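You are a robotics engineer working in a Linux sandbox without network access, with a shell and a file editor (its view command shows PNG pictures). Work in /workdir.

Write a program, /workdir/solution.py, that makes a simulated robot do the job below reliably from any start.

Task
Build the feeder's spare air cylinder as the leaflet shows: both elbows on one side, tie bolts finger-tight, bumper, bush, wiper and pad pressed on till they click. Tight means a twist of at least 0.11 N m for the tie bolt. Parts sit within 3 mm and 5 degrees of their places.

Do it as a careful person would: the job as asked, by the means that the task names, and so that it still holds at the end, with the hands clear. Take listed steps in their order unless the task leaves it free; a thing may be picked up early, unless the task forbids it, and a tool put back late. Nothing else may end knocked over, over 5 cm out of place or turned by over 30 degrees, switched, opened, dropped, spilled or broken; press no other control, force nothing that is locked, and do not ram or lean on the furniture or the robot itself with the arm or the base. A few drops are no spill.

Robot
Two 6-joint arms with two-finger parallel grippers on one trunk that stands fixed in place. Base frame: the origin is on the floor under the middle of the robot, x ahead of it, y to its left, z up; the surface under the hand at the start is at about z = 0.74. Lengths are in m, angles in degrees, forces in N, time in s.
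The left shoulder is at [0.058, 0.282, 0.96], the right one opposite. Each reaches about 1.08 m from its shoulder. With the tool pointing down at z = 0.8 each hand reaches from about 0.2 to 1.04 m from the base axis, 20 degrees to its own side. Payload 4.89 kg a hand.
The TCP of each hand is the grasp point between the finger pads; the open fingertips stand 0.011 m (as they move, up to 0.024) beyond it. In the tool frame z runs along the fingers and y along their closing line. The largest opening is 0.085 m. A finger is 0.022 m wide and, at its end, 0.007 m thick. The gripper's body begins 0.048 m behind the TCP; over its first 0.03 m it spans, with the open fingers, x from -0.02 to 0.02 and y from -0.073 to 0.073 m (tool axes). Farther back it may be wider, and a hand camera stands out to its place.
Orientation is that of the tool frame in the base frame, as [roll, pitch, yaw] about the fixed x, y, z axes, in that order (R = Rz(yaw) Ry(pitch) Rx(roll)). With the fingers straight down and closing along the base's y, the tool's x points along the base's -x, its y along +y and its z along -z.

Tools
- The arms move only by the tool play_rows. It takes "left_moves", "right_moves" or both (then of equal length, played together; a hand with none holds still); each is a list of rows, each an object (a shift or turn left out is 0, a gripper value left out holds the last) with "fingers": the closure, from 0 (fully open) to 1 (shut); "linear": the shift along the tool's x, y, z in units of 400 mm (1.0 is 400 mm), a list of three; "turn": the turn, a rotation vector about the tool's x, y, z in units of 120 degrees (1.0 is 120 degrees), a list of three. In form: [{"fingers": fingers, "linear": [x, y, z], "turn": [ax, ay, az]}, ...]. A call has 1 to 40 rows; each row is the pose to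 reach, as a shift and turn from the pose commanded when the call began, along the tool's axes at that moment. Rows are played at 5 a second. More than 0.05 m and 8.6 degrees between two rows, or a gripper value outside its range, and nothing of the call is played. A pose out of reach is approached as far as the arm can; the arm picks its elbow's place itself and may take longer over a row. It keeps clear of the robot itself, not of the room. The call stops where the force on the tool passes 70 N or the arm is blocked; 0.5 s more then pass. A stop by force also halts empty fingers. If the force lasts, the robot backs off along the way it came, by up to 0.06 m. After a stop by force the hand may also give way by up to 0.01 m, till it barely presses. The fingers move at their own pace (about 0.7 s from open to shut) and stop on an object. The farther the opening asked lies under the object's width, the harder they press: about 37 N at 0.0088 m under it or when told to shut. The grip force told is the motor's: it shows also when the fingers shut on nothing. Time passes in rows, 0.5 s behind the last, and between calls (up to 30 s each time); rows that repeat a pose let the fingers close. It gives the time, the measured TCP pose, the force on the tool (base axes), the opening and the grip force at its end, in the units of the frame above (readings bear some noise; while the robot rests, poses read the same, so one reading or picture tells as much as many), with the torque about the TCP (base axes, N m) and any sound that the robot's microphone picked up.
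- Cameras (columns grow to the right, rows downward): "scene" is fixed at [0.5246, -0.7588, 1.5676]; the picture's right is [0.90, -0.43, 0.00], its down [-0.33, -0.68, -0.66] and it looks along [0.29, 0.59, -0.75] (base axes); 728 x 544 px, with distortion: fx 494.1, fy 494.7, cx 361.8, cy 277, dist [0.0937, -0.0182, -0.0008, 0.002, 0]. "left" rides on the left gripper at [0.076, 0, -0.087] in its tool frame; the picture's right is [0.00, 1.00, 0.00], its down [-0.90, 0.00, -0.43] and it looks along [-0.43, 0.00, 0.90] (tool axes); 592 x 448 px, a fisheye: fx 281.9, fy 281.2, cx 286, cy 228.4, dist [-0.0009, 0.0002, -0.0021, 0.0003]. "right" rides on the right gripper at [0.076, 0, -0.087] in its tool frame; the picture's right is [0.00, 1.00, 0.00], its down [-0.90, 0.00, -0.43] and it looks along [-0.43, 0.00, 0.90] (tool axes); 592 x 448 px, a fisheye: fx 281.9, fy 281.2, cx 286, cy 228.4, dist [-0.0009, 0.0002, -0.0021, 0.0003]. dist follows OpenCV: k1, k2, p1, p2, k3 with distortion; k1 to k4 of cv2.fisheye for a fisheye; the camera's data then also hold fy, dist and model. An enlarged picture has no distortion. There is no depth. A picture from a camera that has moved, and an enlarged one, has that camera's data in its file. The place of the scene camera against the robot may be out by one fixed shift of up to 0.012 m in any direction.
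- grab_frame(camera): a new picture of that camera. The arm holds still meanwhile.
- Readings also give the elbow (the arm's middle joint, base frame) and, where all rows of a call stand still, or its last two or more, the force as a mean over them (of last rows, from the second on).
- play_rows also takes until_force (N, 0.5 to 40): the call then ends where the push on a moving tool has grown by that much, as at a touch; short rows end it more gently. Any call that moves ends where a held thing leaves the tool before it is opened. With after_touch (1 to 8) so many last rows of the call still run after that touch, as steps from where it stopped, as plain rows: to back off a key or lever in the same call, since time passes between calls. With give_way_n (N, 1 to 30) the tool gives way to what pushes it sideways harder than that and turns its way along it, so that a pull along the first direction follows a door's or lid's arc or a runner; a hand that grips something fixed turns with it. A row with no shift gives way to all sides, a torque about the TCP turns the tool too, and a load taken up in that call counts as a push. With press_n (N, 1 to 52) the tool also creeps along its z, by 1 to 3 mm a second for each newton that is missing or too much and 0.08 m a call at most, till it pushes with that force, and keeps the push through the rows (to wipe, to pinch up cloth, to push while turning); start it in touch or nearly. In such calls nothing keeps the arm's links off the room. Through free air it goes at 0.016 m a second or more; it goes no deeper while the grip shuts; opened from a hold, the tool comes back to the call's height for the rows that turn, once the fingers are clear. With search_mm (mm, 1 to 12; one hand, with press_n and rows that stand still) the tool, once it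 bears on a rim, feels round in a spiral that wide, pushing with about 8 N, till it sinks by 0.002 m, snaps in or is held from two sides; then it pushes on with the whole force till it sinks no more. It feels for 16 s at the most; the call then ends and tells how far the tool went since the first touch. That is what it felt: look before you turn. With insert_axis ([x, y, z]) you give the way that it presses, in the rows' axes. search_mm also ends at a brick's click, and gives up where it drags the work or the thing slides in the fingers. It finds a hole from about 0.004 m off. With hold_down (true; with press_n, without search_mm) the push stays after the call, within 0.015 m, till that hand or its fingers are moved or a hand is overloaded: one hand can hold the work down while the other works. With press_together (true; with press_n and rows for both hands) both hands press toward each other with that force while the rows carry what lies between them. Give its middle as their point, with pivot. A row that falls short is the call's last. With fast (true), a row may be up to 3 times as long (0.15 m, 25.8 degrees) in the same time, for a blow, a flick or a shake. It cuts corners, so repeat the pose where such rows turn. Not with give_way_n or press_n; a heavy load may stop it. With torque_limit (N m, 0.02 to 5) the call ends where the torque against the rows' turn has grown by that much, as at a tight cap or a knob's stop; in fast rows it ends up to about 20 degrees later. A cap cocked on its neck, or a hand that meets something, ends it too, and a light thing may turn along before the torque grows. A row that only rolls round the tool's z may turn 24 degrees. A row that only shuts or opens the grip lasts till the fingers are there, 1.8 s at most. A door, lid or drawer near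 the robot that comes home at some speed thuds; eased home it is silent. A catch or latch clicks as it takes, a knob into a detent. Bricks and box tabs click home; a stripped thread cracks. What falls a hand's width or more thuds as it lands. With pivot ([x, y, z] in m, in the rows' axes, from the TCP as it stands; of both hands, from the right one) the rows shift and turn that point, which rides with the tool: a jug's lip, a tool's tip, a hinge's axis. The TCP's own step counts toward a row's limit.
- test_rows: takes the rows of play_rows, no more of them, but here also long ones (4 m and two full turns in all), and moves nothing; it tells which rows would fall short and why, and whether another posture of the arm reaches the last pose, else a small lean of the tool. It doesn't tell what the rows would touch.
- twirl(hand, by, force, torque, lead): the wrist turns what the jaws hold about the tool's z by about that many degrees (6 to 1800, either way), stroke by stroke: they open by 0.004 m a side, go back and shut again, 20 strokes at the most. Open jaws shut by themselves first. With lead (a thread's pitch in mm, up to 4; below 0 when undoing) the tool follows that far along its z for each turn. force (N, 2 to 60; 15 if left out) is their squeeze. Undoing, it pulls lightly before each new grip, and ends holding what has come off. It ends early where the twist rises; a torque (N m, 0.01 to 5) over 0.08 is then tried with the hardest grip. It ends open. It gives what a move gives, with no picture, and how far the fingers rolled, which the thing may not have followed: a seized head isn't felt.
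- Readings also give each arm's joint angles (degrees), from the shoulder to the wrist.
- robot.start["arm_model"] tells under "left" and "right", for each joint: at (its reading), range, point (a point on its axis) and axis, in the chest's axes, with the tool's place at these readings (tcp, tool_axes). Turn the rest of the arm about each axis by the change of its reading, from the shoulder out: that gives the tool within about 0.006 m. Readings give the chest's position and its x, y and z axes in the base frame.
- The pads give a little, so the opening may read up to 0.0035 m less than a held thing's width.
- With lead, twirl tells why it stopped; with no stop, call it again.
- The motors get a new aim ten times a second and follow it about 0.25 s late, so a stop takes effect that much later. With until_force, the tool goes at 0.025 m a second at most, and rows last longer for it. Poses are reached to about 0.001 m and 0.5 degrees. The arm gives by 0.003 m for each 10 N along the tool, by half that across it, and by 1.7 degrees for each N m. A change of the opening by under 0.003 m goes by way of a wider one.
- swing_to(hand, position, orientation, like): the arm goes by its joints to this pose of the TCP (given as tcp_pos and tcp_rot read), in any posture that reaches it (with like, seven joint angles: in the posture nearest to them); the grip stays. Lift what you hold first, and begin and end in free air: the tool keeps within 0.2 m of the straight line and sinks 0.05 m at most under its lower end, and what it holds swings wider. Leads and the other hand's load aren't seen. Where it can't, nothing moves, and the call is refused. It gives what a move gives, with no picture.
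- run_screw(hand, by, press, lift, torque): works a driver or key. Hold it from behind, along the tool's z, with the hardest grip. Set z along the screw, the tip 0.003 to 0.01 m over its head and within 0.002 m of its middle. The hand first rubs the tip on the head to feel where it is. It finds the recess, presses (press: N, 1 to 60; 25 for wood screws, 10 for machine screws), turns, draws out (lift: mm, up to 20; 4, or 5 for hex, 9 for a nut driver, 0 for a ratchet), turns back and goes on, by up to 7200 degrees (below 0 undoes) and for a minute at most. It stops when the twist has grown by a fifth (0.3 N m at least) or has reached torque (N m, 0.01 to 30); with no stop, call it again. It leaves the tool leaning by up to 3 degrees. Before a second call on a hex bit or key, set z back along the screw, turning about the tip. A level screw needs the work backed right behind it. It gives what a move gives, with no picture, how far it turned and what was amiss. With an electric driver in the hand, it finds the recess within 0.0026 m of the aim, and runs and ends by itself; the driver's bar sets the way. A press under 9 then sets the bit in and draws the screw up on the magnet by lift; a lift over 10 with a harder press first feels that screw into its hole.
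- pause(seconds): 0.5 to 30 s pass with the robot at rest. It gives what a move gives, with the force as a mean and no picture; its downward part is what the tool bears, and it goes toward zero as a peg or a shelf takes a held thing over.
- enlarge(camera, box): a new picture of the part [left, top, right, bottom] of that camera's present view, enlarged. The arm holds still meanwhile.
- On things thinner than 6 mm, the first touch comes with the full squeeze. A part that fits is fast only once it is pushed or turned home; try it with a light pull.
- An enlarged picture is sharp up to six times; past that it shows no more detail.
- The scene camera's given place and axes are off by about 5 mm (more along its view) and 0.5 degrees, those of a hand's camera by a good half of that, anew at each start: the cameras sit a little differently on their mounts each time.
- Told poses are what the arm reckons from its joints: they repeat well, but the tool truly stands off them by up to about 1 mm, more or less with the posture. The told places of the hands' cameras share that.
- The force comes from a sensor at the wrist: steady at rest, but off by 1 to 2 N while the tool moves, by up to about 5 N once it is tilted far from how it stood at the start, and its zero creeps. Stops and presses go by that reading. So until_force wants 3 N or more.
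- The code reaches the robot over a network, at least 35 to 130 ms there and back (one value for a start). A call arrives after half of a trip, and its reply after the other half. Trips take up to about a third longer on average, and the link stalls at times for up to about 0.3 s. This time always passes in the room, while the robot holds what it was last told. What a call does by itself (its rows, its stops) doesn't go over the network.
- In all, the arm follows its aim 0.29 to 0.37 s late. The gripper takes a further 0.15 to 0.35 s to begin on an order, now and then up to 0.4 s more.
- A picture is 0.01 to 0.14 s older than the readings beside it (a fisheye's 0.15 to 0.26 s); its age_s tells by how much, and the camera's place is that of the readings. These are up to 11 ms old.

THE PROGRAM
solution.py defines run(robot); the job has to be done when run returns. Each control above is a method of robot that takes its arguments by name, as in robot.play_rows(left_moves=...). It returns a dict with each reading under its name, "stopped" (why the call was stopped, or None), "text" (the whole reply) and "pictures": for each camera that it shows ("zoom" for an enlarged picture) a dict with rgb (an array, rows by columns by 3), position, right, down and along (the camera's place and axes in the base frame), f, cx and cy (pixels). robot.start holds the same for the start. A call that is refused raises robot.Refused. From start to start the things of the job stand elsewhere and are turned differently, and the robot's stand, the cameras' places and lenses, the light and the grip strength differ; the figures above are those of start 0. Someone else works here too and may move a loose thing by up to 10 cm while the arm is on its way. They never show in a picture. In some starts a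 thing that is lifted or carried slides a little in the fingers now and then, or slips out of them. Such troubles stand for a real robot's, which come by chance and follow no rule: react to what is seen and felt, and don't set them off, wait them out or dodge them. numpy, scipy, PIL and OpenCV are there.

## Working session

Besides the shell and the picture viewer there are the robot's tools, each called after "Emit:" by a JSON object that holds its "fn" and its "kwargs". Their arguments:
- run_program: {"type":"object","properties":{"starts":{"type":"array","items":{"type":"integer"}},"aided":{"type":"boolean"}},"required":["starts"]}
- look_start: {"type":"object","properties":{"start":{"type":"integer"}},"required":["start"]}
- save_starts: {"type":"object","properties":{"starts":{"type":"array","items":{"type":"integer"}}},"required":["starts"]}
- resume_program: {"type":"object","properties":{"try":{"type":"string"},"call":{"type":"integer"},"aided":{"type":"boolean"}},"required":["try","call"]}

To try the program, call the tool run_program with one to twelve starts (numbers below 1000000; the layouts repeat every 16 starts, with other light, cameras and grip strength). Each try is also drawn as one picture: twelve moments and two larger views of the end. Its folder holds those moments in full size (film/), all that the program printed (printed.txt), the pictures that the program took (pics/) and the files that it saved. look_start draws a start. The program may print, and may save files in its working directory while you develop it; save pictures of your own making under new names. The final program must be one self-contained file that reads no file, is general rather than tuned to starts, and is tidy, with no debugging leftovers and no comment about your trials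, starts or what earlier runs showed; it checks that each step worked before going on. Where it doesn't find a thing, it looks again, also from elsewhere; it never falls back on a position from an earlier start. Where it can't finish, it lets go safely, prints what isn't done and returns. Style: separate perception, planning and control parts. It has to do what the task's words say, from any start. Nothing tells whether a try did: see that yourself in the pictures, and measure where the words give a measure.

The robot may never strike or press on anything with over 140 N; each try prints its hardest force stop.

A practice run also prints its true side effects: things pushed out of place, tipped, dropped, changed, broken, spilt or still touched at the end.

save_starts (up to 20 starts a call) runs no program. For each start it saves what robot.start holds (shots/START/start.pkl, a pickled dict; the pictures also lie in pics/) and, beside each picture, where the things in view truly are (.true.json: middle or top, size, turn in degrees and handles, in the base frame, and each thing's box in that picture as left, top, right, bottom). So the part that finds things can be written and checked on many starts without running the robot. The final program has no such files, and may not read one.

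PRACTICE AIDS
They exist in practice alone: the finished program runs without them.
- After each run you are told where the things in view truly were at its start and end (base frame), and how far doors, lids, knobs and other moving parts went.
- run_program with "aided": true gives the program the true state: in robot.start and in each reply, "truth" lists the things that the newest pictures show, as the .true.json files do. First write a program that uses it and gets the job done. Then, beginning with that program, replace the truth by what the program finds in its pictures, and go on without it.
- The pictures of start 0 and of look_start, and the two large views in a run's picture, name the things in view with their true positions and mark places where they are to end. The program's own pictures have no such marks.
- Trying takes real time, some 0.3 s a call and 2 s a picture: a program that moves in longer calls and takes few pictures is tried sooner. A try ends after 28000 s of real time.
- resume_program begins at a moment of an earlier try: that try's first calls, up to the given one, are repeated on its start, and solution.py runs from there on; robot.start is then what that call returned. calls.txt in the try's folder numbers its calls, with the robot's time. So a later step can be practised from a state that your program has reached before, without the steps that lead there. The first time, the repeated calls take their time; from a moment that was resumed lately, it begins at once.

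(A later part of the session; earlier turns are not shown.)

View /workdir/pics/m.png

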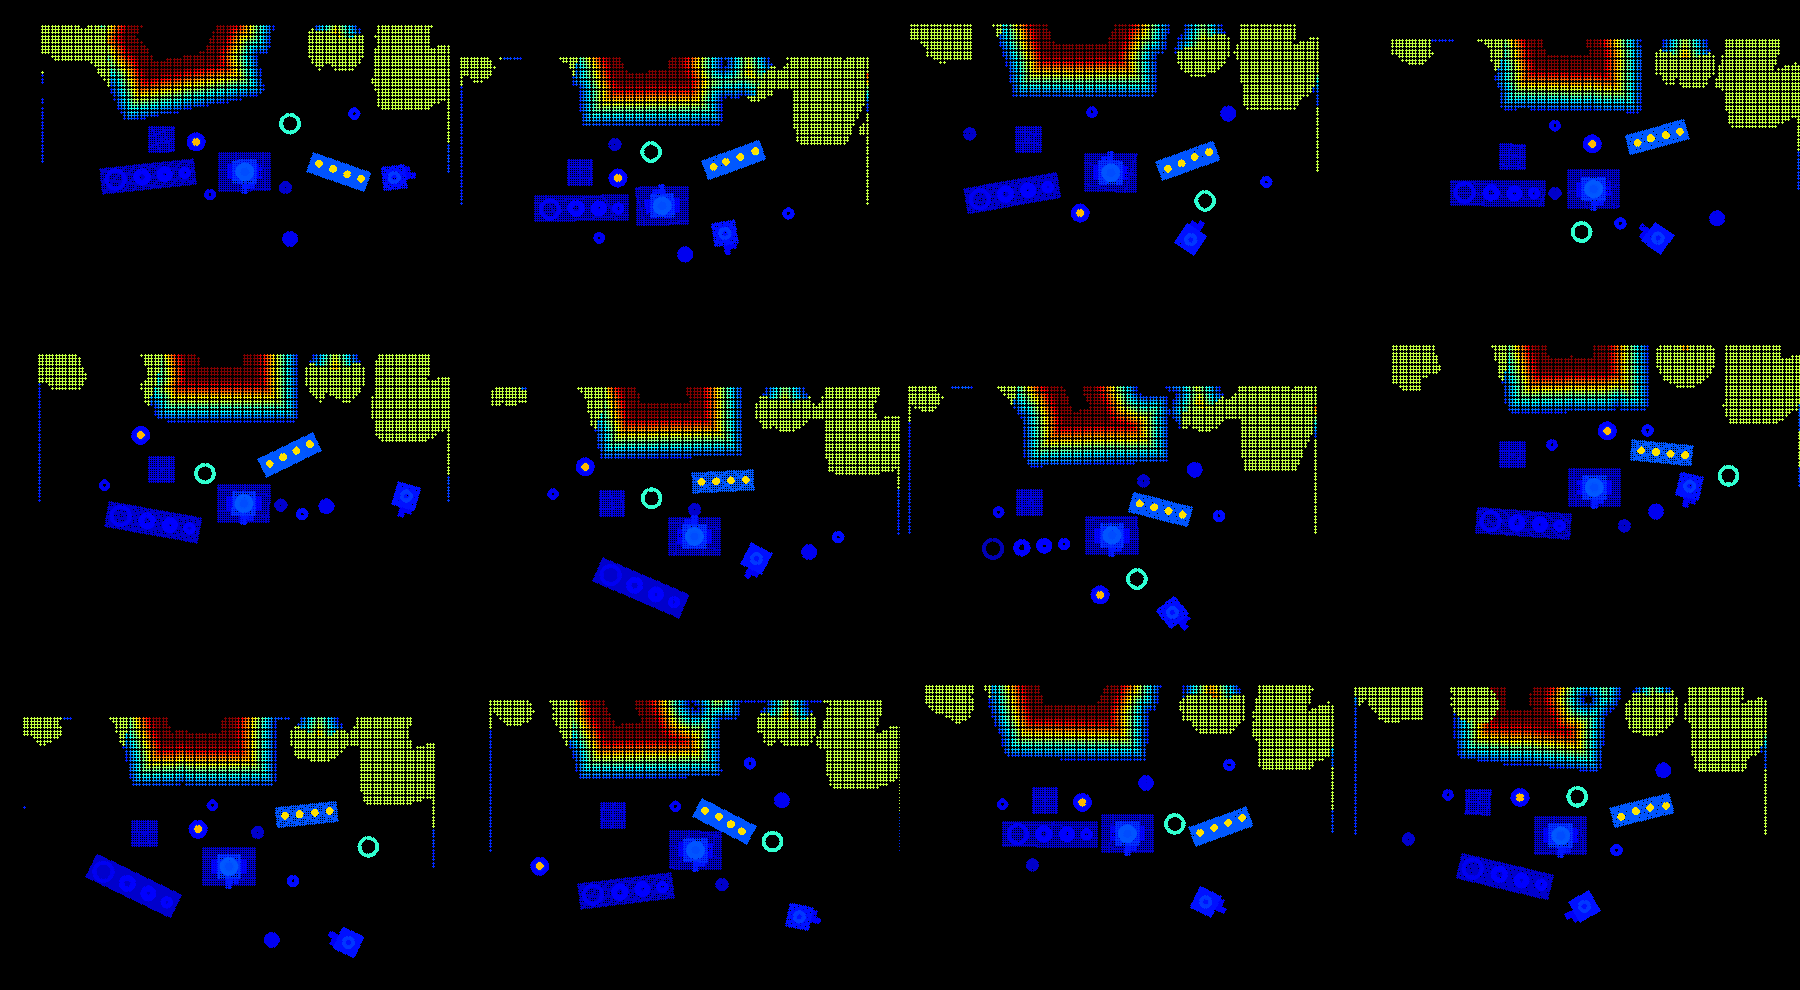

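```bash
cd /workdir && ls . dev dev/old && wc -l dev/*.py && cat dev/mk.sh && cat dev/a_model.py
```

```text
.:
__pycache__
dev
pics
runs
shots
solution.py
start0

dev:
a_model.py
b_shape.py
base.py
cam.py
crop.py
d1_top.py
d2_eyes.py
d_fit.py
dbg.py
e1.py
e2.py
e3.py
e_plan.py
f_ctrl.py
g.py
j1.py
lay.py
lib.py
m1.py
m2.py
m3.py
mk.sh
mont.py
old
rec.py
show.py
t1.py
t2.py
t3.py
t4.py
tr.sh

dev/old:
a_model.py
b_shape.py
d2_eyes.py
d_fit.py
e_plan.py
f_ctrl.py
j1.py
   91 dev/a_model.py
  254 dev/b_shape.py
   52 dev/base.py
   19 dev/cam.py
    9 dev/crop.py
  186 dev/d1_top.py
   47 dev/d2_eyes.py
  245 dev/d_fit.py
   34 dev/dbg.py
   15 dev/e1.py
   27 dev/e2.py
   31 dev/e3.py
  232 dev/e_plan.py
  106 dev/f_ctrl.py
   12 dev/g.py
  146 dev/j1.py
   15 dev/lay.py
   20 dev/lib.py
    5 dev/m1.py
   27 dev/m2.py
   10 dev/m3.py
    7 dev/mont.py
   33 dev/rec.py
   12 dev/show.py
   29 dev/t1.py
   23 dev/t2.py
   24 dev/t3.py
   26 dev/t4.py
 1737 total
#!/bin/bash
# mk.sh state|- files...
cd /workdir/dev; st=$1; shift
cat a_model.py b_shape.py d_fit.py d2_eyes.py e_plan.py f_ctrl.py rec.py "$@" > ../solution.py
if [ "$st" = - ]; then echo "STATE=None" >> ../solution.py; else echo "STATE='$(base64 -w0 ../runs/$st)'" >> ../solution.py; fi
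python3 -m py_compile ../solution.py
"""Builds the spare air cylinder on its fixture, step by step as the leaflet shows.

Parts: geometry (shapes of things and of the robot), perception, planning, control, job.
Lengths are in metres and angles in degrees unless a name or a table says otherwise.
"""
from dataclasses import dataclass, replace

import cv2
import numpy as np
from scipy import ndimage
from scipy.spatial.transform import Rotation

# ======================================================================================
# Geometry
# ======================================================================================

MM = 0.001
UP = np.array([0.0, 0.0, 1.0])
TOOL_DOWN = np.diag([-1.0, 1.0, -1.0])
HANDS = ("left", "right")
FULL_OPENING = 0.085
CAMERA_PLACE = np.array([0.076, 0.0, -0.087])
CAMERA_LOOK = np.array([-0.43, 0.0, 0.903])


def unit(v):
    return v / (np.linalg.norm(v, axis=-1, keepdims=True) + 1e-12)


def about_z(angle):
    c, s = np.cos(np.radians(angle)), np.sin(np.radians(angle))
    return np.array([[c, -s, 0.0], [s, c, 0.0], [0.0, 0.0, 1.0]])


def angle_between(a, b):
    return float(np.degrees(np.arccos(np.clip(unit(a) @ unit(b), -1, 1))))


def wrapped(angle, period=360.0):
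    return (angle + period / 2) % period - period / 2


@dataclass(frozen=True)
class Frame:
    """A place and an orientation."""
    p: np.ndarray
    R: np.ndarray

    def __matmul__(self, other):
        return Frame(self.p + self.R @ other.p, self.R @ other.R)

    def inverse(self):
        return Frame(-self.R.T @ self.p, self.R.T)

    def to_world(self, points):
        return points @ self.R.T + self.p

    def to_local(self, points):
        return (points - self.p) @ self.R

    def shifted(self, shift):
        return Frame(self.p + shift, self.R)

    def nudged(self, step):
        """Shifted by step[:3] and turned by step[3:] (radians), along its own axes."""
        return self @ Frame(np.asarray(step[:3]), Rotation.from_rotvec(step[3:]).as_matrix())

    @property
    def axis(self):
        return self.R[:, 2]

    @property
    def lean(self):
        return angle_between(self.axis, UP)

    @property
    def heading(self):
        return float(np.degrees(np.arctan2(self.R[1, 0], self.R[0, 0])))


def upright(place, heading=0.0):
    return Frame(np.array(place, float), about_z(heading))


def tool_turn(yaw, tilt, roll=0.0):
    """Fingers down, then tilted to point towards the heading yaw, with the camera underneath."""
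    return Rotation.from_euler("ZYX", [yaw, -tilt, roll], degrees=True).as_matrix() @ TOOL_DOWN


def tool_angles(R):
    return Rotation.from_matrix(R @ TOOL_DOWN).as_euler("ZYX", degrees=True) * [1, -1, 1]
```

```bash
cd /workdir && cat dev/b_shape.py
```

```text
def in_boxes(points, boxes):
    inside = np.zeros(points.shape[:-1], bool)
    for box in boxes:
        inside |= ((points > box[:, 0]) & (points < box[:, 1])).all(-1)
    return inside


def box_surface(box, spacing):
    ticks = [np.linspace(low, high, int((high - low) / spacing) + 2) for low, high in box]
    grid = np.stack(np.meshgrid(*ticks), -1).reshape(-1, 3)
    return grid[~in_boxes(grid, [box + np.array([1e-6, -1e-6])])]


class Shape:
    """A thing as a turned profile (r, z; anticlockwise) and boxes, given in mm.

    Its origin is the middle of its foot. The first box is its main block, holes (x, y, z, r) are
    circles on faces that look up, and marks (r, z) are lines round its wall.
    """

    def __init__(self, profile, boxes=(), holes=(), marks=()):
        self.profile = np.array(profile, float) * MM
        self.boxes = np.array(boxes, float).reshape(-1, 3, 2) * MM
        self.radius, self.height = self.profile.max(0)
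        self.section = np.zeros((int(self.height / 1e-4) + 3, int(self.radius / 1e-4) + 3), np.uint8)
        cv2.fillPoly(self.section, [np.round(self.profile / 1e-4).astype(np.int32)], 1)
        self.section = cv2.erode(self.section, np.ones((3, 3), np.uint8))
        sides = list(zip(self.profile, np.roll(self.profile, -1, axis=0)))
        self.walls = [(a[0], a[1], b[1]) for a, b in sides if a[0] == b[0] and b[1] - a[1] > 2 * MM]
        edges = list(self._rims()) + list(self._box_edges()) + list(self._holes(holes)) + list(self._marks(marks))
        self.edges = [np.vstack(column) for column in zip(*edges)]
        skin = [self._circle(r, z, int(r / (0.6 * MM)) + 1)[0] for a, b in sides
                for r, z in np.linspace(a, b, int(np.linalg.norm(b - a) / (5 * MM)) + 1, endpoint=False)
                if np.linalg.norm(b - a) > 1.5 * MM]
        self.skin = np.vstack(skin + [box_surface(box, 6 * MM) for box in self.boxes])
        self.span = np.hypot(self.skin[:, 0], self.skin[:, 1]).max()

    @staticmethod
    def _circle(r, z, count):
        a = np.linspace(0, 2 * np.pi, count, endpoint=False)
        outward = np.c_[np.cos(a), np.sin(a), 0 * a]
        return r * outward + z * UP, outward

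    def _rims(self):
        """Edges as (points, tangents, normals of the face on one side, normals of the other)."""
        normals = unit(np.roll(self.profile, -1, axis=0) - self.profile)[:, ::-1] * [1, -1]
        for (r, z), before, after in zip(self.profile, np.roll(normals, 1, axis=0), normals):
            if r > 0:
                points, out = self._circle(r, z, int(14 + 2 * r / MM))
                yield points, np.cross(UP, out), before[0] * out + before[1] * UP, after[0] * out + after[1] * UP

    def _holes(self, holes):
        for x, y, z, r in np.array(holes, float).reshape(-1, 4) * MM:
            points, out = self._circle(r, z, 24)
            yield points + [x, y, 0], np.cross(UP, out), 0 * out + UP, 0 * out - UP

    def _marks(self, marks):
        for r, z in np.array(marks, float).reshape(-1, 2) * MM:
            points, out = self._circle(r, z, 60)
            yield points, np.cross(UP, out), out, 0 * out

    def _box_edges(self):
        for (_, half_x), (_, half_y), (low, high) in self.boxes[:1]:
            half = np.array([half_x, half_y, 0])
            for side in range(4):
                out, along, _ = about_z(90 * side).T
                run = np.linspace(-0.94, 0.94, 24)[:, None] * half * along
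                rise = np.linspace(low + 2 * MM, high - 2 * MM, 8)[:, None] * UP
                for points, *directions in ((half * out + run + high * UP, along, out, UP),
                                            (half * out + run + low * UP, along, out, -UP),
                                            (half * (out + along) + rise, UP, out, along)):
                    yield (points, *(0 * points + d for d in directions))

    def contains(self, points):
        r = np.round(np.hypot(points[..., 0], points[..., 1]) / 1e-4).astype(int)
        z = np.round(points[..., 2] / 1e-4).astype(int)
        rows, columns = self.section.shape
        inside = (z >= 0) & (self.section[np.clip(z, 0, rows - 1), np.minimum(r, columns - 1)] > 0)
        return inside | in_boxes(points, self.boxes)

    def outline(self, eye):
        """Points and tangents of the edges that face eye, and which of them are contours."""
        points, tangents, first, second = self.edges
        facing = [((eye - points) * normals).sum(1) > 0 for normals in (first, second)]
        shown = facing[0] | facing[1]
        found = [(points[shown], tangents[shown], (facing[0] ^ facing[1])[shown])]
        away, bearing = np.hypot(eye[0], eye[1]), np.arctan2(eye[1], eye[0])
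        for r, low, high in self.walls:
            if away > 1.5 * r:
                z = np.linspace(low + 0.5 * MM, high - 0.5 * MM, int(np.clip((high - low) / MM, 4, 70)))
                for a in (bearing - np.arccos(r / away), bearing + np.arccos(r / away)):
                    line = np.c_[r * np.cos(a) + 0 * z, r * np.sin(a) + 0 * z, z]
                    found.append((line, 0 * line + UP, np.ones(len(z), bool)))
        return [np.concatenate(column) for column in zip(*found)]


def ring_shape(inner, outer, height, lead=1.0, edge=0.4):
    return Shape([(inner + lead, 0), (outer - edge, 0), (outer, edge), (outer, height - edge),
                  (outer - edge, height), (inner + lead, height), (inner, height - lead), (inner, lead)])


def block_shape(length, width, height):
    return Shape([(0, 0), (2, 0), (2, 2), (0, 2)], [(-length / 2, length / 2, -width / 2, width / 2, 0, height)])


@dataclass(frozen=True)
class Face:
    """The level face by which a thing is known from above: a ring, or a rectangle; in mm."""
    colour: str
    height: float
    inner: float = 0
    outer: float = np.inf
    sides: tuple = (np.inf, np.inf)

    @property
    def size(self):
        return min(self.outer, np.hypot(*self.sides) / 2)

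    @property
    def headings(self):
        if np.isfinite(self.outer):
            return [0.0]
        return np.arange(0, 90 if self.sides[0] == self.sides[1] else 180, np.degrees(6 / self.size))

    def covers(self, x, y):
        r = np.hypot(x, y)
        return (r >= self.inner) & (r <= self.outer) & (abs(x) <= self.sides[0] / 2) & (abs(y) <= self.sides[1] / 2)

    def points(self):
        x, y = np.mgrid[-self.size:self.size:25j, -self.size:self.size:25j]
        return np.dstack([x, y, 0 * x + self.height])[self.covers(x, y)] * MM


@dataclass(frozen=True, eq=False)
class Thing:
    name: str
    shape: Shape
    face: Face
    foot: float        # height of its foot over the bench where it is laid out; all heights in mm


@dataclass(frozen=True, eq=False)
class Part(Thing):
    width: float       # across the place where it is gripped
    grip: float        # height of the fingers' lowest point over its foot
    tilts: tuple       # tilts of the hand that keep it clear of the rod, best first
    seat: float        # height of its foot over the bench when fitted
    entry: float       # height over the seat at which it first meets the assembly
    clicks: bool = False


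BOLT_PLACES = [(24, 24), (-24, -24), (24, -24), (-24, 24)]

FIXTURE = Thing("fixture", Shape(
    [(0, 40), (24.6, 40), (24.6, 49), (23.6, 50), (17.5, 50), (16.5, 49), (16.5, 47), (0, 47)],
    boxes=[(-33, 33, -33, 33, 12, 40), (-55, 55, -76, 76, 0, 12), (-18, 18, -49, 49, 12, 26),
           (-62, -33, -6, 6, 21, 33), (-47, -37, -26, 0, 22, 32)],
    holes=[(x, y, 40, 4.0) for x, y in BOLT_PLACES]), Face("slate", 12, 52, sides=(110, 152)), 0)
PEG_BOARD = Thing("peg board", block_shape(280, 72, 12), Face("wood", 12, sides=(280, 72)), 0)
HOLDER = Thing("bolt holder", block_shape(180, 56, 50), Face("wood", 50, sides=(180, 56)), 0)
STAND = Thing("piston stand", block_shape(72, 72, 16), Face("wood", 16, 7, sides=(72, 72)), 0)
RACKS = (PEG_BOARD, HOLDER, STAND)
HOLDER_HOLES = (-67.5, -22.5, 22.5, 67.5)

ANY_TILT, SLANTED = (0, 15, 25, 35), (45, 41, 49)

SEAL = Part("green seal", ring_shape(25.1, 29.5, 5, 0.8), Face("green", 5, 25.1, 29.5), 18, 6.8, 0, (7, -7), 40, 12)
CUSHION = Part("black cushion", ring_shape(6, 16, 12), Face("black", 12, 0, 16), 0, 32, 4, ANY_TILT, 47, 3)
ROD = Part("piston rod", Shape(
    [(0, 0), (4.6, 0), (5.6, 1), (5.6, 9), (23.5, 9), (24.5, 10), (24.5, 13.8), (24.5, 20.4), (24.5, 24), (23.5, 25),
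     (12, 25), (12, 32), (11, 33), (8, 33), (8, 185), (6, 187), (0, 187)]),
    Face("grey", 25, 12, 24.5), 0, 16, 158, (25, 15, 35, 0, 45), 50, 9)
RING = Part("brown sensing ring", ring_shape(12.5, 22, 8), Face("brown", 8, 13, 22), 18, 44, -1, SLANTED, 75, 162)
BUMPER = Part("orange bumper", ring_shape(8.4, 20, 8), Face("orange", 8, 9, 20), 18, 40, -1, SLANTED, 83, 154, True)
TUBE = Part("white stop tube", ring_shape(8.5, 13.5, 22), Face("grey", 22, 9, 13.5), 0, 27, 3, SLANTED, 91, 146)
BARREL = Part("barrel", ring_shape(25, 28.5, 110, 1.2), Face("grey", 110, 25, 28.5), 0, 57, 76, SLANTED, 45, 192)
CAP = Part("front cap", Shape(
    [(12.4, 0), (23.6, 0), (24.6, 1), (24.6, 6), (16, 7), (16, 30), (16, 41.6), (15.6, 42), (12.4, 42), (11.4, 41),
     (11.4, 1)],
    boxes=[(-33, 33, -33, 33, 6, 30), (-62, -33, -6, 6, 12, 24), (-47, -37, -26, 0, 13, 23)],
    holes=[(x, y, 30, 3.8) for x, y in BOLT_PLACES]),
    Face("grey", 30, 12, sides=(66, 66)), 0, 66, 9, (45, 41, 49, 37), 149, 88)
BOLT_SHAPE = Shape([(0, 0), (2.95, 0), (2.95, 144), (7.5, 144), (7.5, 170), (2.7, 170), (2.7, 166), (0, 166)],
                   marks=[(2.95, 0), (2.95, 15.5)])
BOLTS = [Part(f"tie bolt {k + 1}", BOLT_SHAPE, Face("black", 170, 0, 7.5), 6, 15, 153, (0, 15, 25, 35, 45), 39, 140)
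         for k in range(4)]
BUSH = Part("flanged bush", Shape(
    [(9.3, 0), (10.4, 0), (11, 0.6), (11, 20), (14.5, 20), (14.5, 28.5), (14, 29), (9.3, 29), (8.4, 28), (8.4, 1)]),
    Face("brass", 29, 9, 14.5), 0, 29, 21.5, ANY_TILT, 171, 66, True)
WIPER = Part("blue wiper", ring_shape(8.3, 14.5, 8), Face("blue", 8, 9, 14.5), 18, 29, 2.2, ANY_TILT, 200, 37, True)
PAD = Part("red pusher pad", Shape(
    [(9.4, 0), (13, 0), (13, 10.5), (20, 10.5), (20, 20), (18, 22), (0, 22), (0, 10), (8.4, 10), (8.4, 1)]),
    Face("red", 22, 0, 19), 0, 40, 9, ANY_TILT, 227, 10, True)

LEAFLET_ORDER = [SEAL, CUSHION, ROD, RING, BUMPER, TUBE, BARREL, CAP, *BOLTS, BUSH, WIPER, PAD]


def fingertip(opening):
    """How far the fingertips stand beyond the TCP."""
    return np.sqrt(0.0572 ** 2 - (opening / 2 - 0.0055) ** 2) - 0.0329


class Gripper:
    """The fingers and their links at one opening, as boxes in the tool frame."""

    def __init__(self, opening, margin=0.0):
        w, tip = opening / 2, fingertip(opening)
        finger = np.array([[(-0.011, 0.011), (w, w + 0.0075), (tip - 0.038, tip)],
                           [(-0.011, 0.011), (w + 0.007, w + 0.014), (tip - 0.042, tip - 0.006)],
                           [(-0.0195, 0.0195), (w, w + 0.032), (tip - 0.058, tip - 0.039)],
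                           [(-0.0195, 0.0195), (0.5 * w + 0.005, 0.061 + 0.3 * w), (-0.055, tip - 0.058)],
                           [(-0.0195, 0.0195), (-0.001, 0.065 + 0.2 * w), (-0.1, -0.048)]])
        other = finger.copy()
        other[:, 1] = -finger[:, 1, ::-1]
        self.boxes = np.vstack([finger, other]) + np.array([-margin, margin])

    def contains(self, points):
        return in_boxes(points, self.boxes)


class Bench:
    """The map: what is known of the bench and of the things on it."""

    WALL_GAP = 0.035

    def __init__(self, height):
        self.height = height
        self.edges = np.array([(0.3, 1.2), (-0.6, 0.6)])
        self.clutter = np.zeros((0, 3))
        self.places = {}
        self.fitted = []

    @property
    def fixture(self):
        return self.places[FIXTURE]

    @property
    def wall(self):
        return self.edges[1, 1] + self.WALL_GAP

    def loose(self):
        return [thing for thing in self.places if thing is not FIXTURE and thing not in self.fitted]

    def bodies(self, *without):
        return [(thing.shape, frame) for thing, frame in self.places.items() if thing not in without]

    def points(self, *without):
        return np.vstack([self.clutter] + [frame.to_world(shape.skin) for shape, frame in self.bodies(*without)])

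    def seat(self, part):
        x, y = BOLT_PLACES[BOLTS.index(part)] if part in BOLTS else (0, 0)
        return self.fixture @ upright(np.array([x, y, part.seat]) * MM)
```

```bash
cd /workdir && cat dev/d_fit.py
```

```text
# ======================================================================================
# Perception
# ======================================================================================

class Camera:
    """The lens of a picture, put at a frame whose axes are right, down and along."""

    def __init__(self, picture, frame):
        self.frame = frame
        self.focal = np.array([picture["f"], picture.get("fy", picture["f"])], float)
        self.centre = np.array([picture["cx"], picture["cy"]], float)
        self.model, self.dist = picture.get("model"), picture.get("dist")
        self.size = np.array(np.shape(picture["rgb"])[1::-1])

    def project(self, points):
        local = self.frame.to_local(points)
        if self.model == "fisheye":
            r = np.linalg.norm(local[..., :2], axis=-1, keepdims=True) + 1e-12
            t = np.arctan2(r, local[..., 2:])
            flat = local[..., :2] / r * t * np.polyval(np.r_[self.dist[::-1], 1], t * t)
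        else:
            flat = local[..., :2] / np.maximum(local[..., 2:], 1e-4)
            if self.dist is not None:
                k1, k2, p1, p2, k3 = self.dist
                r2 = np.minimum((flat ** 2).sum(-1, keepdims=True), 2.0)
                skew = np.array([p2, p1])
                flat = flat * (1 + r2 * (k1 + r2 * (k2 + r2 * k3)) + 2 * (flat @ skew)[..., None]) + r2 * skew
        return self.centre + self.focal * flat

    def within(self, pixels, border=4):
        inside = ((pixels > border) & (pixels < self.size - 1 - border)).all(-1)
        if self.model == "fisheye":
            inside &= np.linalg.norm(pixels - self.centre, axis=-1) < 0.98 * self.focal[0]
        return inside


def told_frame(picture):
    axes = np.array([picture["right"], picture["down"], picture["along"]], float).T
    return Frame(np.array(picture["position"], float), Rotation.from_matrix(axes).as_matrix())


# Ranges of redness, blueness and lightness: logarithms, taken against the teal of the bench.
COLOURS = {
    "teal": ((-0.14, 0.14), (-0.08, 0.1), (-0.75, 0.7)),
    "slate": ((0.09, 0.4), (-0.1, 0.1), (-1.5, 0.1)),
    "grey": ((0.15, 0.43), (-0.04, 0.12), (-0.4, 1.5)),
    "black": ((0.13, 0.43), (-0.08, 0.12), (-3.0, -0.3)),
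    "green": ((-0.4, 0.26), (-0.6, -0.14), (-1.0, 0.5)),
    "brown": ((0.45, 0.74), (-0.27, -0.02), (-1.3, -0.05)),
    "orange": ((0.3, 0.95), (-1.6, -0.33), (-0.5, 1.0)),
    "blue": ((-0.6, 0.32), (0.15, 1.0), (-1.0, 0.5)),
    "red": ((0.62, 1.8), (-0.12, 0.14), (-1.2, 0.3)),
    "brass": ((0.0, 0.48), (-0.45, -0.04), (-0.6, 1.5)),
    "wood": ((0.3, 0.62), (-0.45, -0.09), (-0.5, 0.8)),
}


def likeness(hues, colour):
    """How well hues match a colour, from 0 to 1."""
    low, high = np.array(COLOURS[colour], np.float32).T
    margins = np.minimum(hues - low, high - hues) / np.array([0.06, 0.05, 0.15], np.float32)
    return np.clip(0.5 + np.minimum(np.minimum(margins[..., 0], margins[..., 1]), margins[..., 2]), 0, 1)


def edge_field(tones, floor):
    """The direction of edges as a doubled angle (cosine, sine), fading out where they are faint."""
    gx, gy = (cv2.Sobel(tones, cv2.CV_32F, *order, scale=1 / 8) for order in ((1, 0), (0, 1)))
    xx, yy, xy = ((a * b) @ np.ones(3, np.float32) for a, b in ((gx, gx), (gy, gy), (gx, gy)))
    return np.dstack([xx - yy, 2 * xy]) / (np.sqrt(xx + yy) + np.float32(floor))[..., None] ** 2


class View(Camera):
    """A picture from a hand, with its camera and the gripper (shape, frame) that hides some of it."""

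    def __init__(self, picture, hand, frame, gripper):
        super().__init__(picture, frame)
        self.hand = hand
        self.rgb = np.asarray(picture["rgb"], np.float32)
        self.tones = cv2.GaussianBlur(np.sqrt(self.rgb + 12) * 22, (0, 0), 0.9)
        self.gripper = gripper
        self.hues = None

    def bench_colour(self, height):
        x, y = np.mgrid[0.45:1.0:0.02, -0.55:0.55:0.02]
        points = np.dstack([x, y, 0 * x + height]).reshape(-1, 3)
        points = points[unit(self.frame.p - points)[:, 2] > 0.65]
        return np.median(self.sample(self.rgb, self.project(points[self.sees(points)])), axis=0)

    def balance(self, teal):
        red, green, blue = cv2.split(np.log((cv2.GaussianBlur(self.rgb, (0, 0), 0.5) + 10) / (teal + 10)))
        self.hues = np.dstack([red - green, blue - green, green])

    def colour_share(self, points, colour, others=()):
        """The share of the points that show that colour; None if most of them are out of sight."""
        seen = self.sees(points, others)
        if seen.mean() < 0.3:
            return None
        return float(likeness(self.sample(self.hues, self.project(points[seen])), colour).mean())

    def sample(self, image, pixels):
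        flat = np.clip(pixels, -10, 5000).reshape(len(pixels), -1, 2).astype(np.float32)
        values = cv2.remap(image, flat, None, cv2.INTER_LINEAR, borderMode=cv2.BORDER_REPLICATE)
        return values.reshape(pixels.shape[:-1] + image.shape[2:])

    def pixels_per_metre(self, point):
        return self.focal[0] / np.linalg.norm(point - self.frame.p)

    def sees(self, points, bodies=()):
        """Which points lie in the picture with none of the bodies (shape, frame) in front."""
        seen = self.within(self.project(points))
        steps = np.r_[np.arange(0.5, 4, 0.7), np.arange(4, 30, 1.5), np.arange(30, 260, 3.0)] * MM
        towards = self.frame.p - points[seen]
        far = np.linalg.norm(towards, axis=1, keepdims=True) - 0.02
        rays = points[seen, None] + unit(towards)[:, None] * np.minimum(steps, far)[..., None]
        clear = np.ones(len(rays), bool)
        for shape, frame in [*bodies, self.gripper]:
            clear[clear] = ~shape.contains(frame.to_local(rays[clear])).any(1)
        seen[seen] = clear
        return seen


class Outline:
    """The edges of one thing that one view should show."""

    def __init__(self, view, shape, frame, others=()):
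        self.view = view
        points, tangents, contour = shape.outline(frame.to_local(view.frame.p))
        seen = view.sees(frame.to_world(points), [(shape, frame)] + list(others))
        self.points, self.tangents, self.contour = points[seen], tangents[seen], contour[seen]
        self.scale = view.pixels_per_metre(frame.to_world((self.points if seen.any() else points).mean(0)))

    def __len__(self):
        return len(self.points)

    def pixels(self, frame):
        return self.view.project(frame.to_world(self.points))

    def drawn(self, frame):
        pixels = self.pixels(frame)
        along = unit(self.view.project(frame.to_world(self.points + 1e-4 * self.tangents)) - pixels)
        return pixels, along[:, ::-1] * [1, -1]

    def crossings(self, pixels, normals, reach):
        """Edges of the picture across each point: offsets along the normal and strengths, 0 to 1."""
        steps = np.arange(-np.ceil(reach) - 2, np.ceil(reach) + 2.1, 0.5)
        across = pixels[:, None] + normals[:, None] * steps[None, :, None]
        along = (normals[:, ::-1] * [-1, 1])[:, None]
        lanes = [self.view.sample(self.view.tones, across + k * along) for k in (-2.5, -1, 1, 2.5)]
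        tones = np.mean(lanes, axis=0)
        slope = np.linalg.norm(tones[:, 2:] - tones[:, :-2], axis=-1)
        askew = np.linalg.norm(lanes[2] - lanes[1], axis=-1)[:, 2:-2] / 2
        before, here, after = slope[:, :-2], slope[:, 1:-1], slope[:, 2:]
        peak = (here >= before) & (here > after) & (here > 1.6 * askew)
        offsets = steps[2:-2] + 0.25 * (after - before) / np.maximum(2 * here - before - after, 1e-6) * peak
        contrast = np.maximum(here - 1.5, 0)
        return offsets, peak * contrast / (contrast + 3.0)

    def best_shift(self, frame, reach):
        """The shift in the picture, of reach metres at most, that lays the outline on edges."""
        pixels, normals = self.drawn(frame)
        reach = reach * self.scale
        cell = max(1.0, reach / 40, 0.25 * MM * self.scale)
        field = edge_field(cv2.GaussianBlur(self.view.tones, (0, 0), 0.6 * cell), 3 / np.sqrt(cell))
        doubled = np.c_[normals[:, 0] ** 2 - normals[:, 1] ** 2, 2 * normals[:, 0] * normals[:, 1]]
        doubled *= np.where(self.contour, 1.0, 0.4)[:, None]
        grid = np.arange(-np.ceil(reach / cell), np.ceil(reach / cell) + 1) * cell
        shifts = np.stack(np.meshgrid(grid, grid), -1).reshape(-1, 2)
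        shifts = shifts[np.linalg.norm(shifts, axis=1) <= reach + cell]
        score = (self.view.sample(field, shifts[:, None] + pixels) * doubled).sum((1, 2))
        return shifts[np.argmax(score)]

    def matches(self, frame, reach, shift=0.0):
        """For each point: the nearest clear edge within about reach pixels, its normal and strength."""
        pixels, normals = self.drawn(frame)
        offsets, strength = self.crossings(pixels + shift, normals, reach)
        best = np.argmax(strength * np.exp(-(offsets / reach) ** 2 * 2), axis=1)
        rows = np.arange(len(best))
        return pixels + shift + normals * offsets[rows, best, None], normals, strength[rows, best]


def fit_edges(views, shape, frames_of, spread, reach, others=(), start=None):
    """Finds the values for which frames_of(values), one frame a view, lays the shape on the edges.

    spread tells how far from 0 each value may lie, and reach how far to search in the pictures.
    Gives the values and their support: the share of the outline that ends on an edge.
    """
    spread = np.array(spread, float)
    values = np.zeros(len(spread)) if start is None else np.array(start, float)
    outlines, hits = [], []
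    for turn, window in enumerate(np.array([1.0, 1.0, 0.8, 0.6, 0.5, 0.4, 0.3, 0.3, 0.25]) * MM):
        frames = frames_of(values)
        if turn in (0, 1, 4):
            outlines = [Outline(view, shape, frame, others) for view, frame in zip(views, frames)]
        used = [k for k, outline in enumerate(outlines) if outline.contour.sum() >= 12]
        if not used:
            return values, 0.0
        found, widths = [], []
        for k in used:
            width = max(2.0, window * outlines[k].scale)
            shift = outlines[k].best_shift(frames[k], reach) if turn == 0 and reach else 0.0
            found.append(outlines[k].matches(frames[k], 1.5 * width, shift))
            widths.append(np.full(len(outlines[k]), width))
        targets, normals, strength = (np.concatenate(part) for part in zip(*found))
        widths = np.concatenate(widths)
        contour = np.concatenate([outlines[k].contour for k in used])
        trust = strength * np.where(contour, 1.0, 0.25)

        def misfit(trial):
            placed = frames_of(trial)
            return ((np.vstack([outlines[k].pixels(placed[k]) for k in used]) - targets) * normals).sum(1) / widths

        error = misfit(values)
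        slopes = np.array([(misfit(values + 0.01 * step) - error) / 0.01 for step in np.diag(spread)]).T
        change = np.zeros(len(spread))
        for round_ in range(5):
            left = error + slopes @ change
            weight = trust / (1 + (left / 0.4) ** 2) if round_ or turn else trust
            change = np.linalg.solve(slopes.T @ (slopes * weight[:, None]) + np.eye(len(spread)),
                                     -slopes.T @ (weight * error) - values / spread)
        values = values + change * spread
        hits = ((np.abs(error + slopes @ change) < 0.8) & (strength > 0.2))[contour]
    return values, float(np.mean(hits))


# How far a thing may be from a guess: mm along its own axes, then degrees about them.
STANDING, LEANING, ANYHOW = (4, 4, 0.01, 0.01, 0.01, 4), (4, 4, 0.01, 3, 3, 0.01), (4, 4, 4, 6, 6, 4)
GRIPPED, SEATED = (2, 2, 1, 3, 3, 0.01), (0.5, 0.5, 3, 1, 1, 1)


@dataclass
class Sighting:
    frame: Frame
    support: float


def measure(views, shape, guesses, spread, reach, others=()):
    """The frame near one of the guesses that fits the views best."""
    spread = np.r_[np.array(spread[:3]) * MM, np.radians(spread[3:])]
    sightings = []
    for guess in guesses:
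        step, support = fit_edges(views, shape, lambda values: [guess.nudged(values)] * len(views), spread, reach, others)
        sightings.append(Sighting(guess.nudged(step), support))
    return max(sightings, key=lambda sighting: sighting.support)
```

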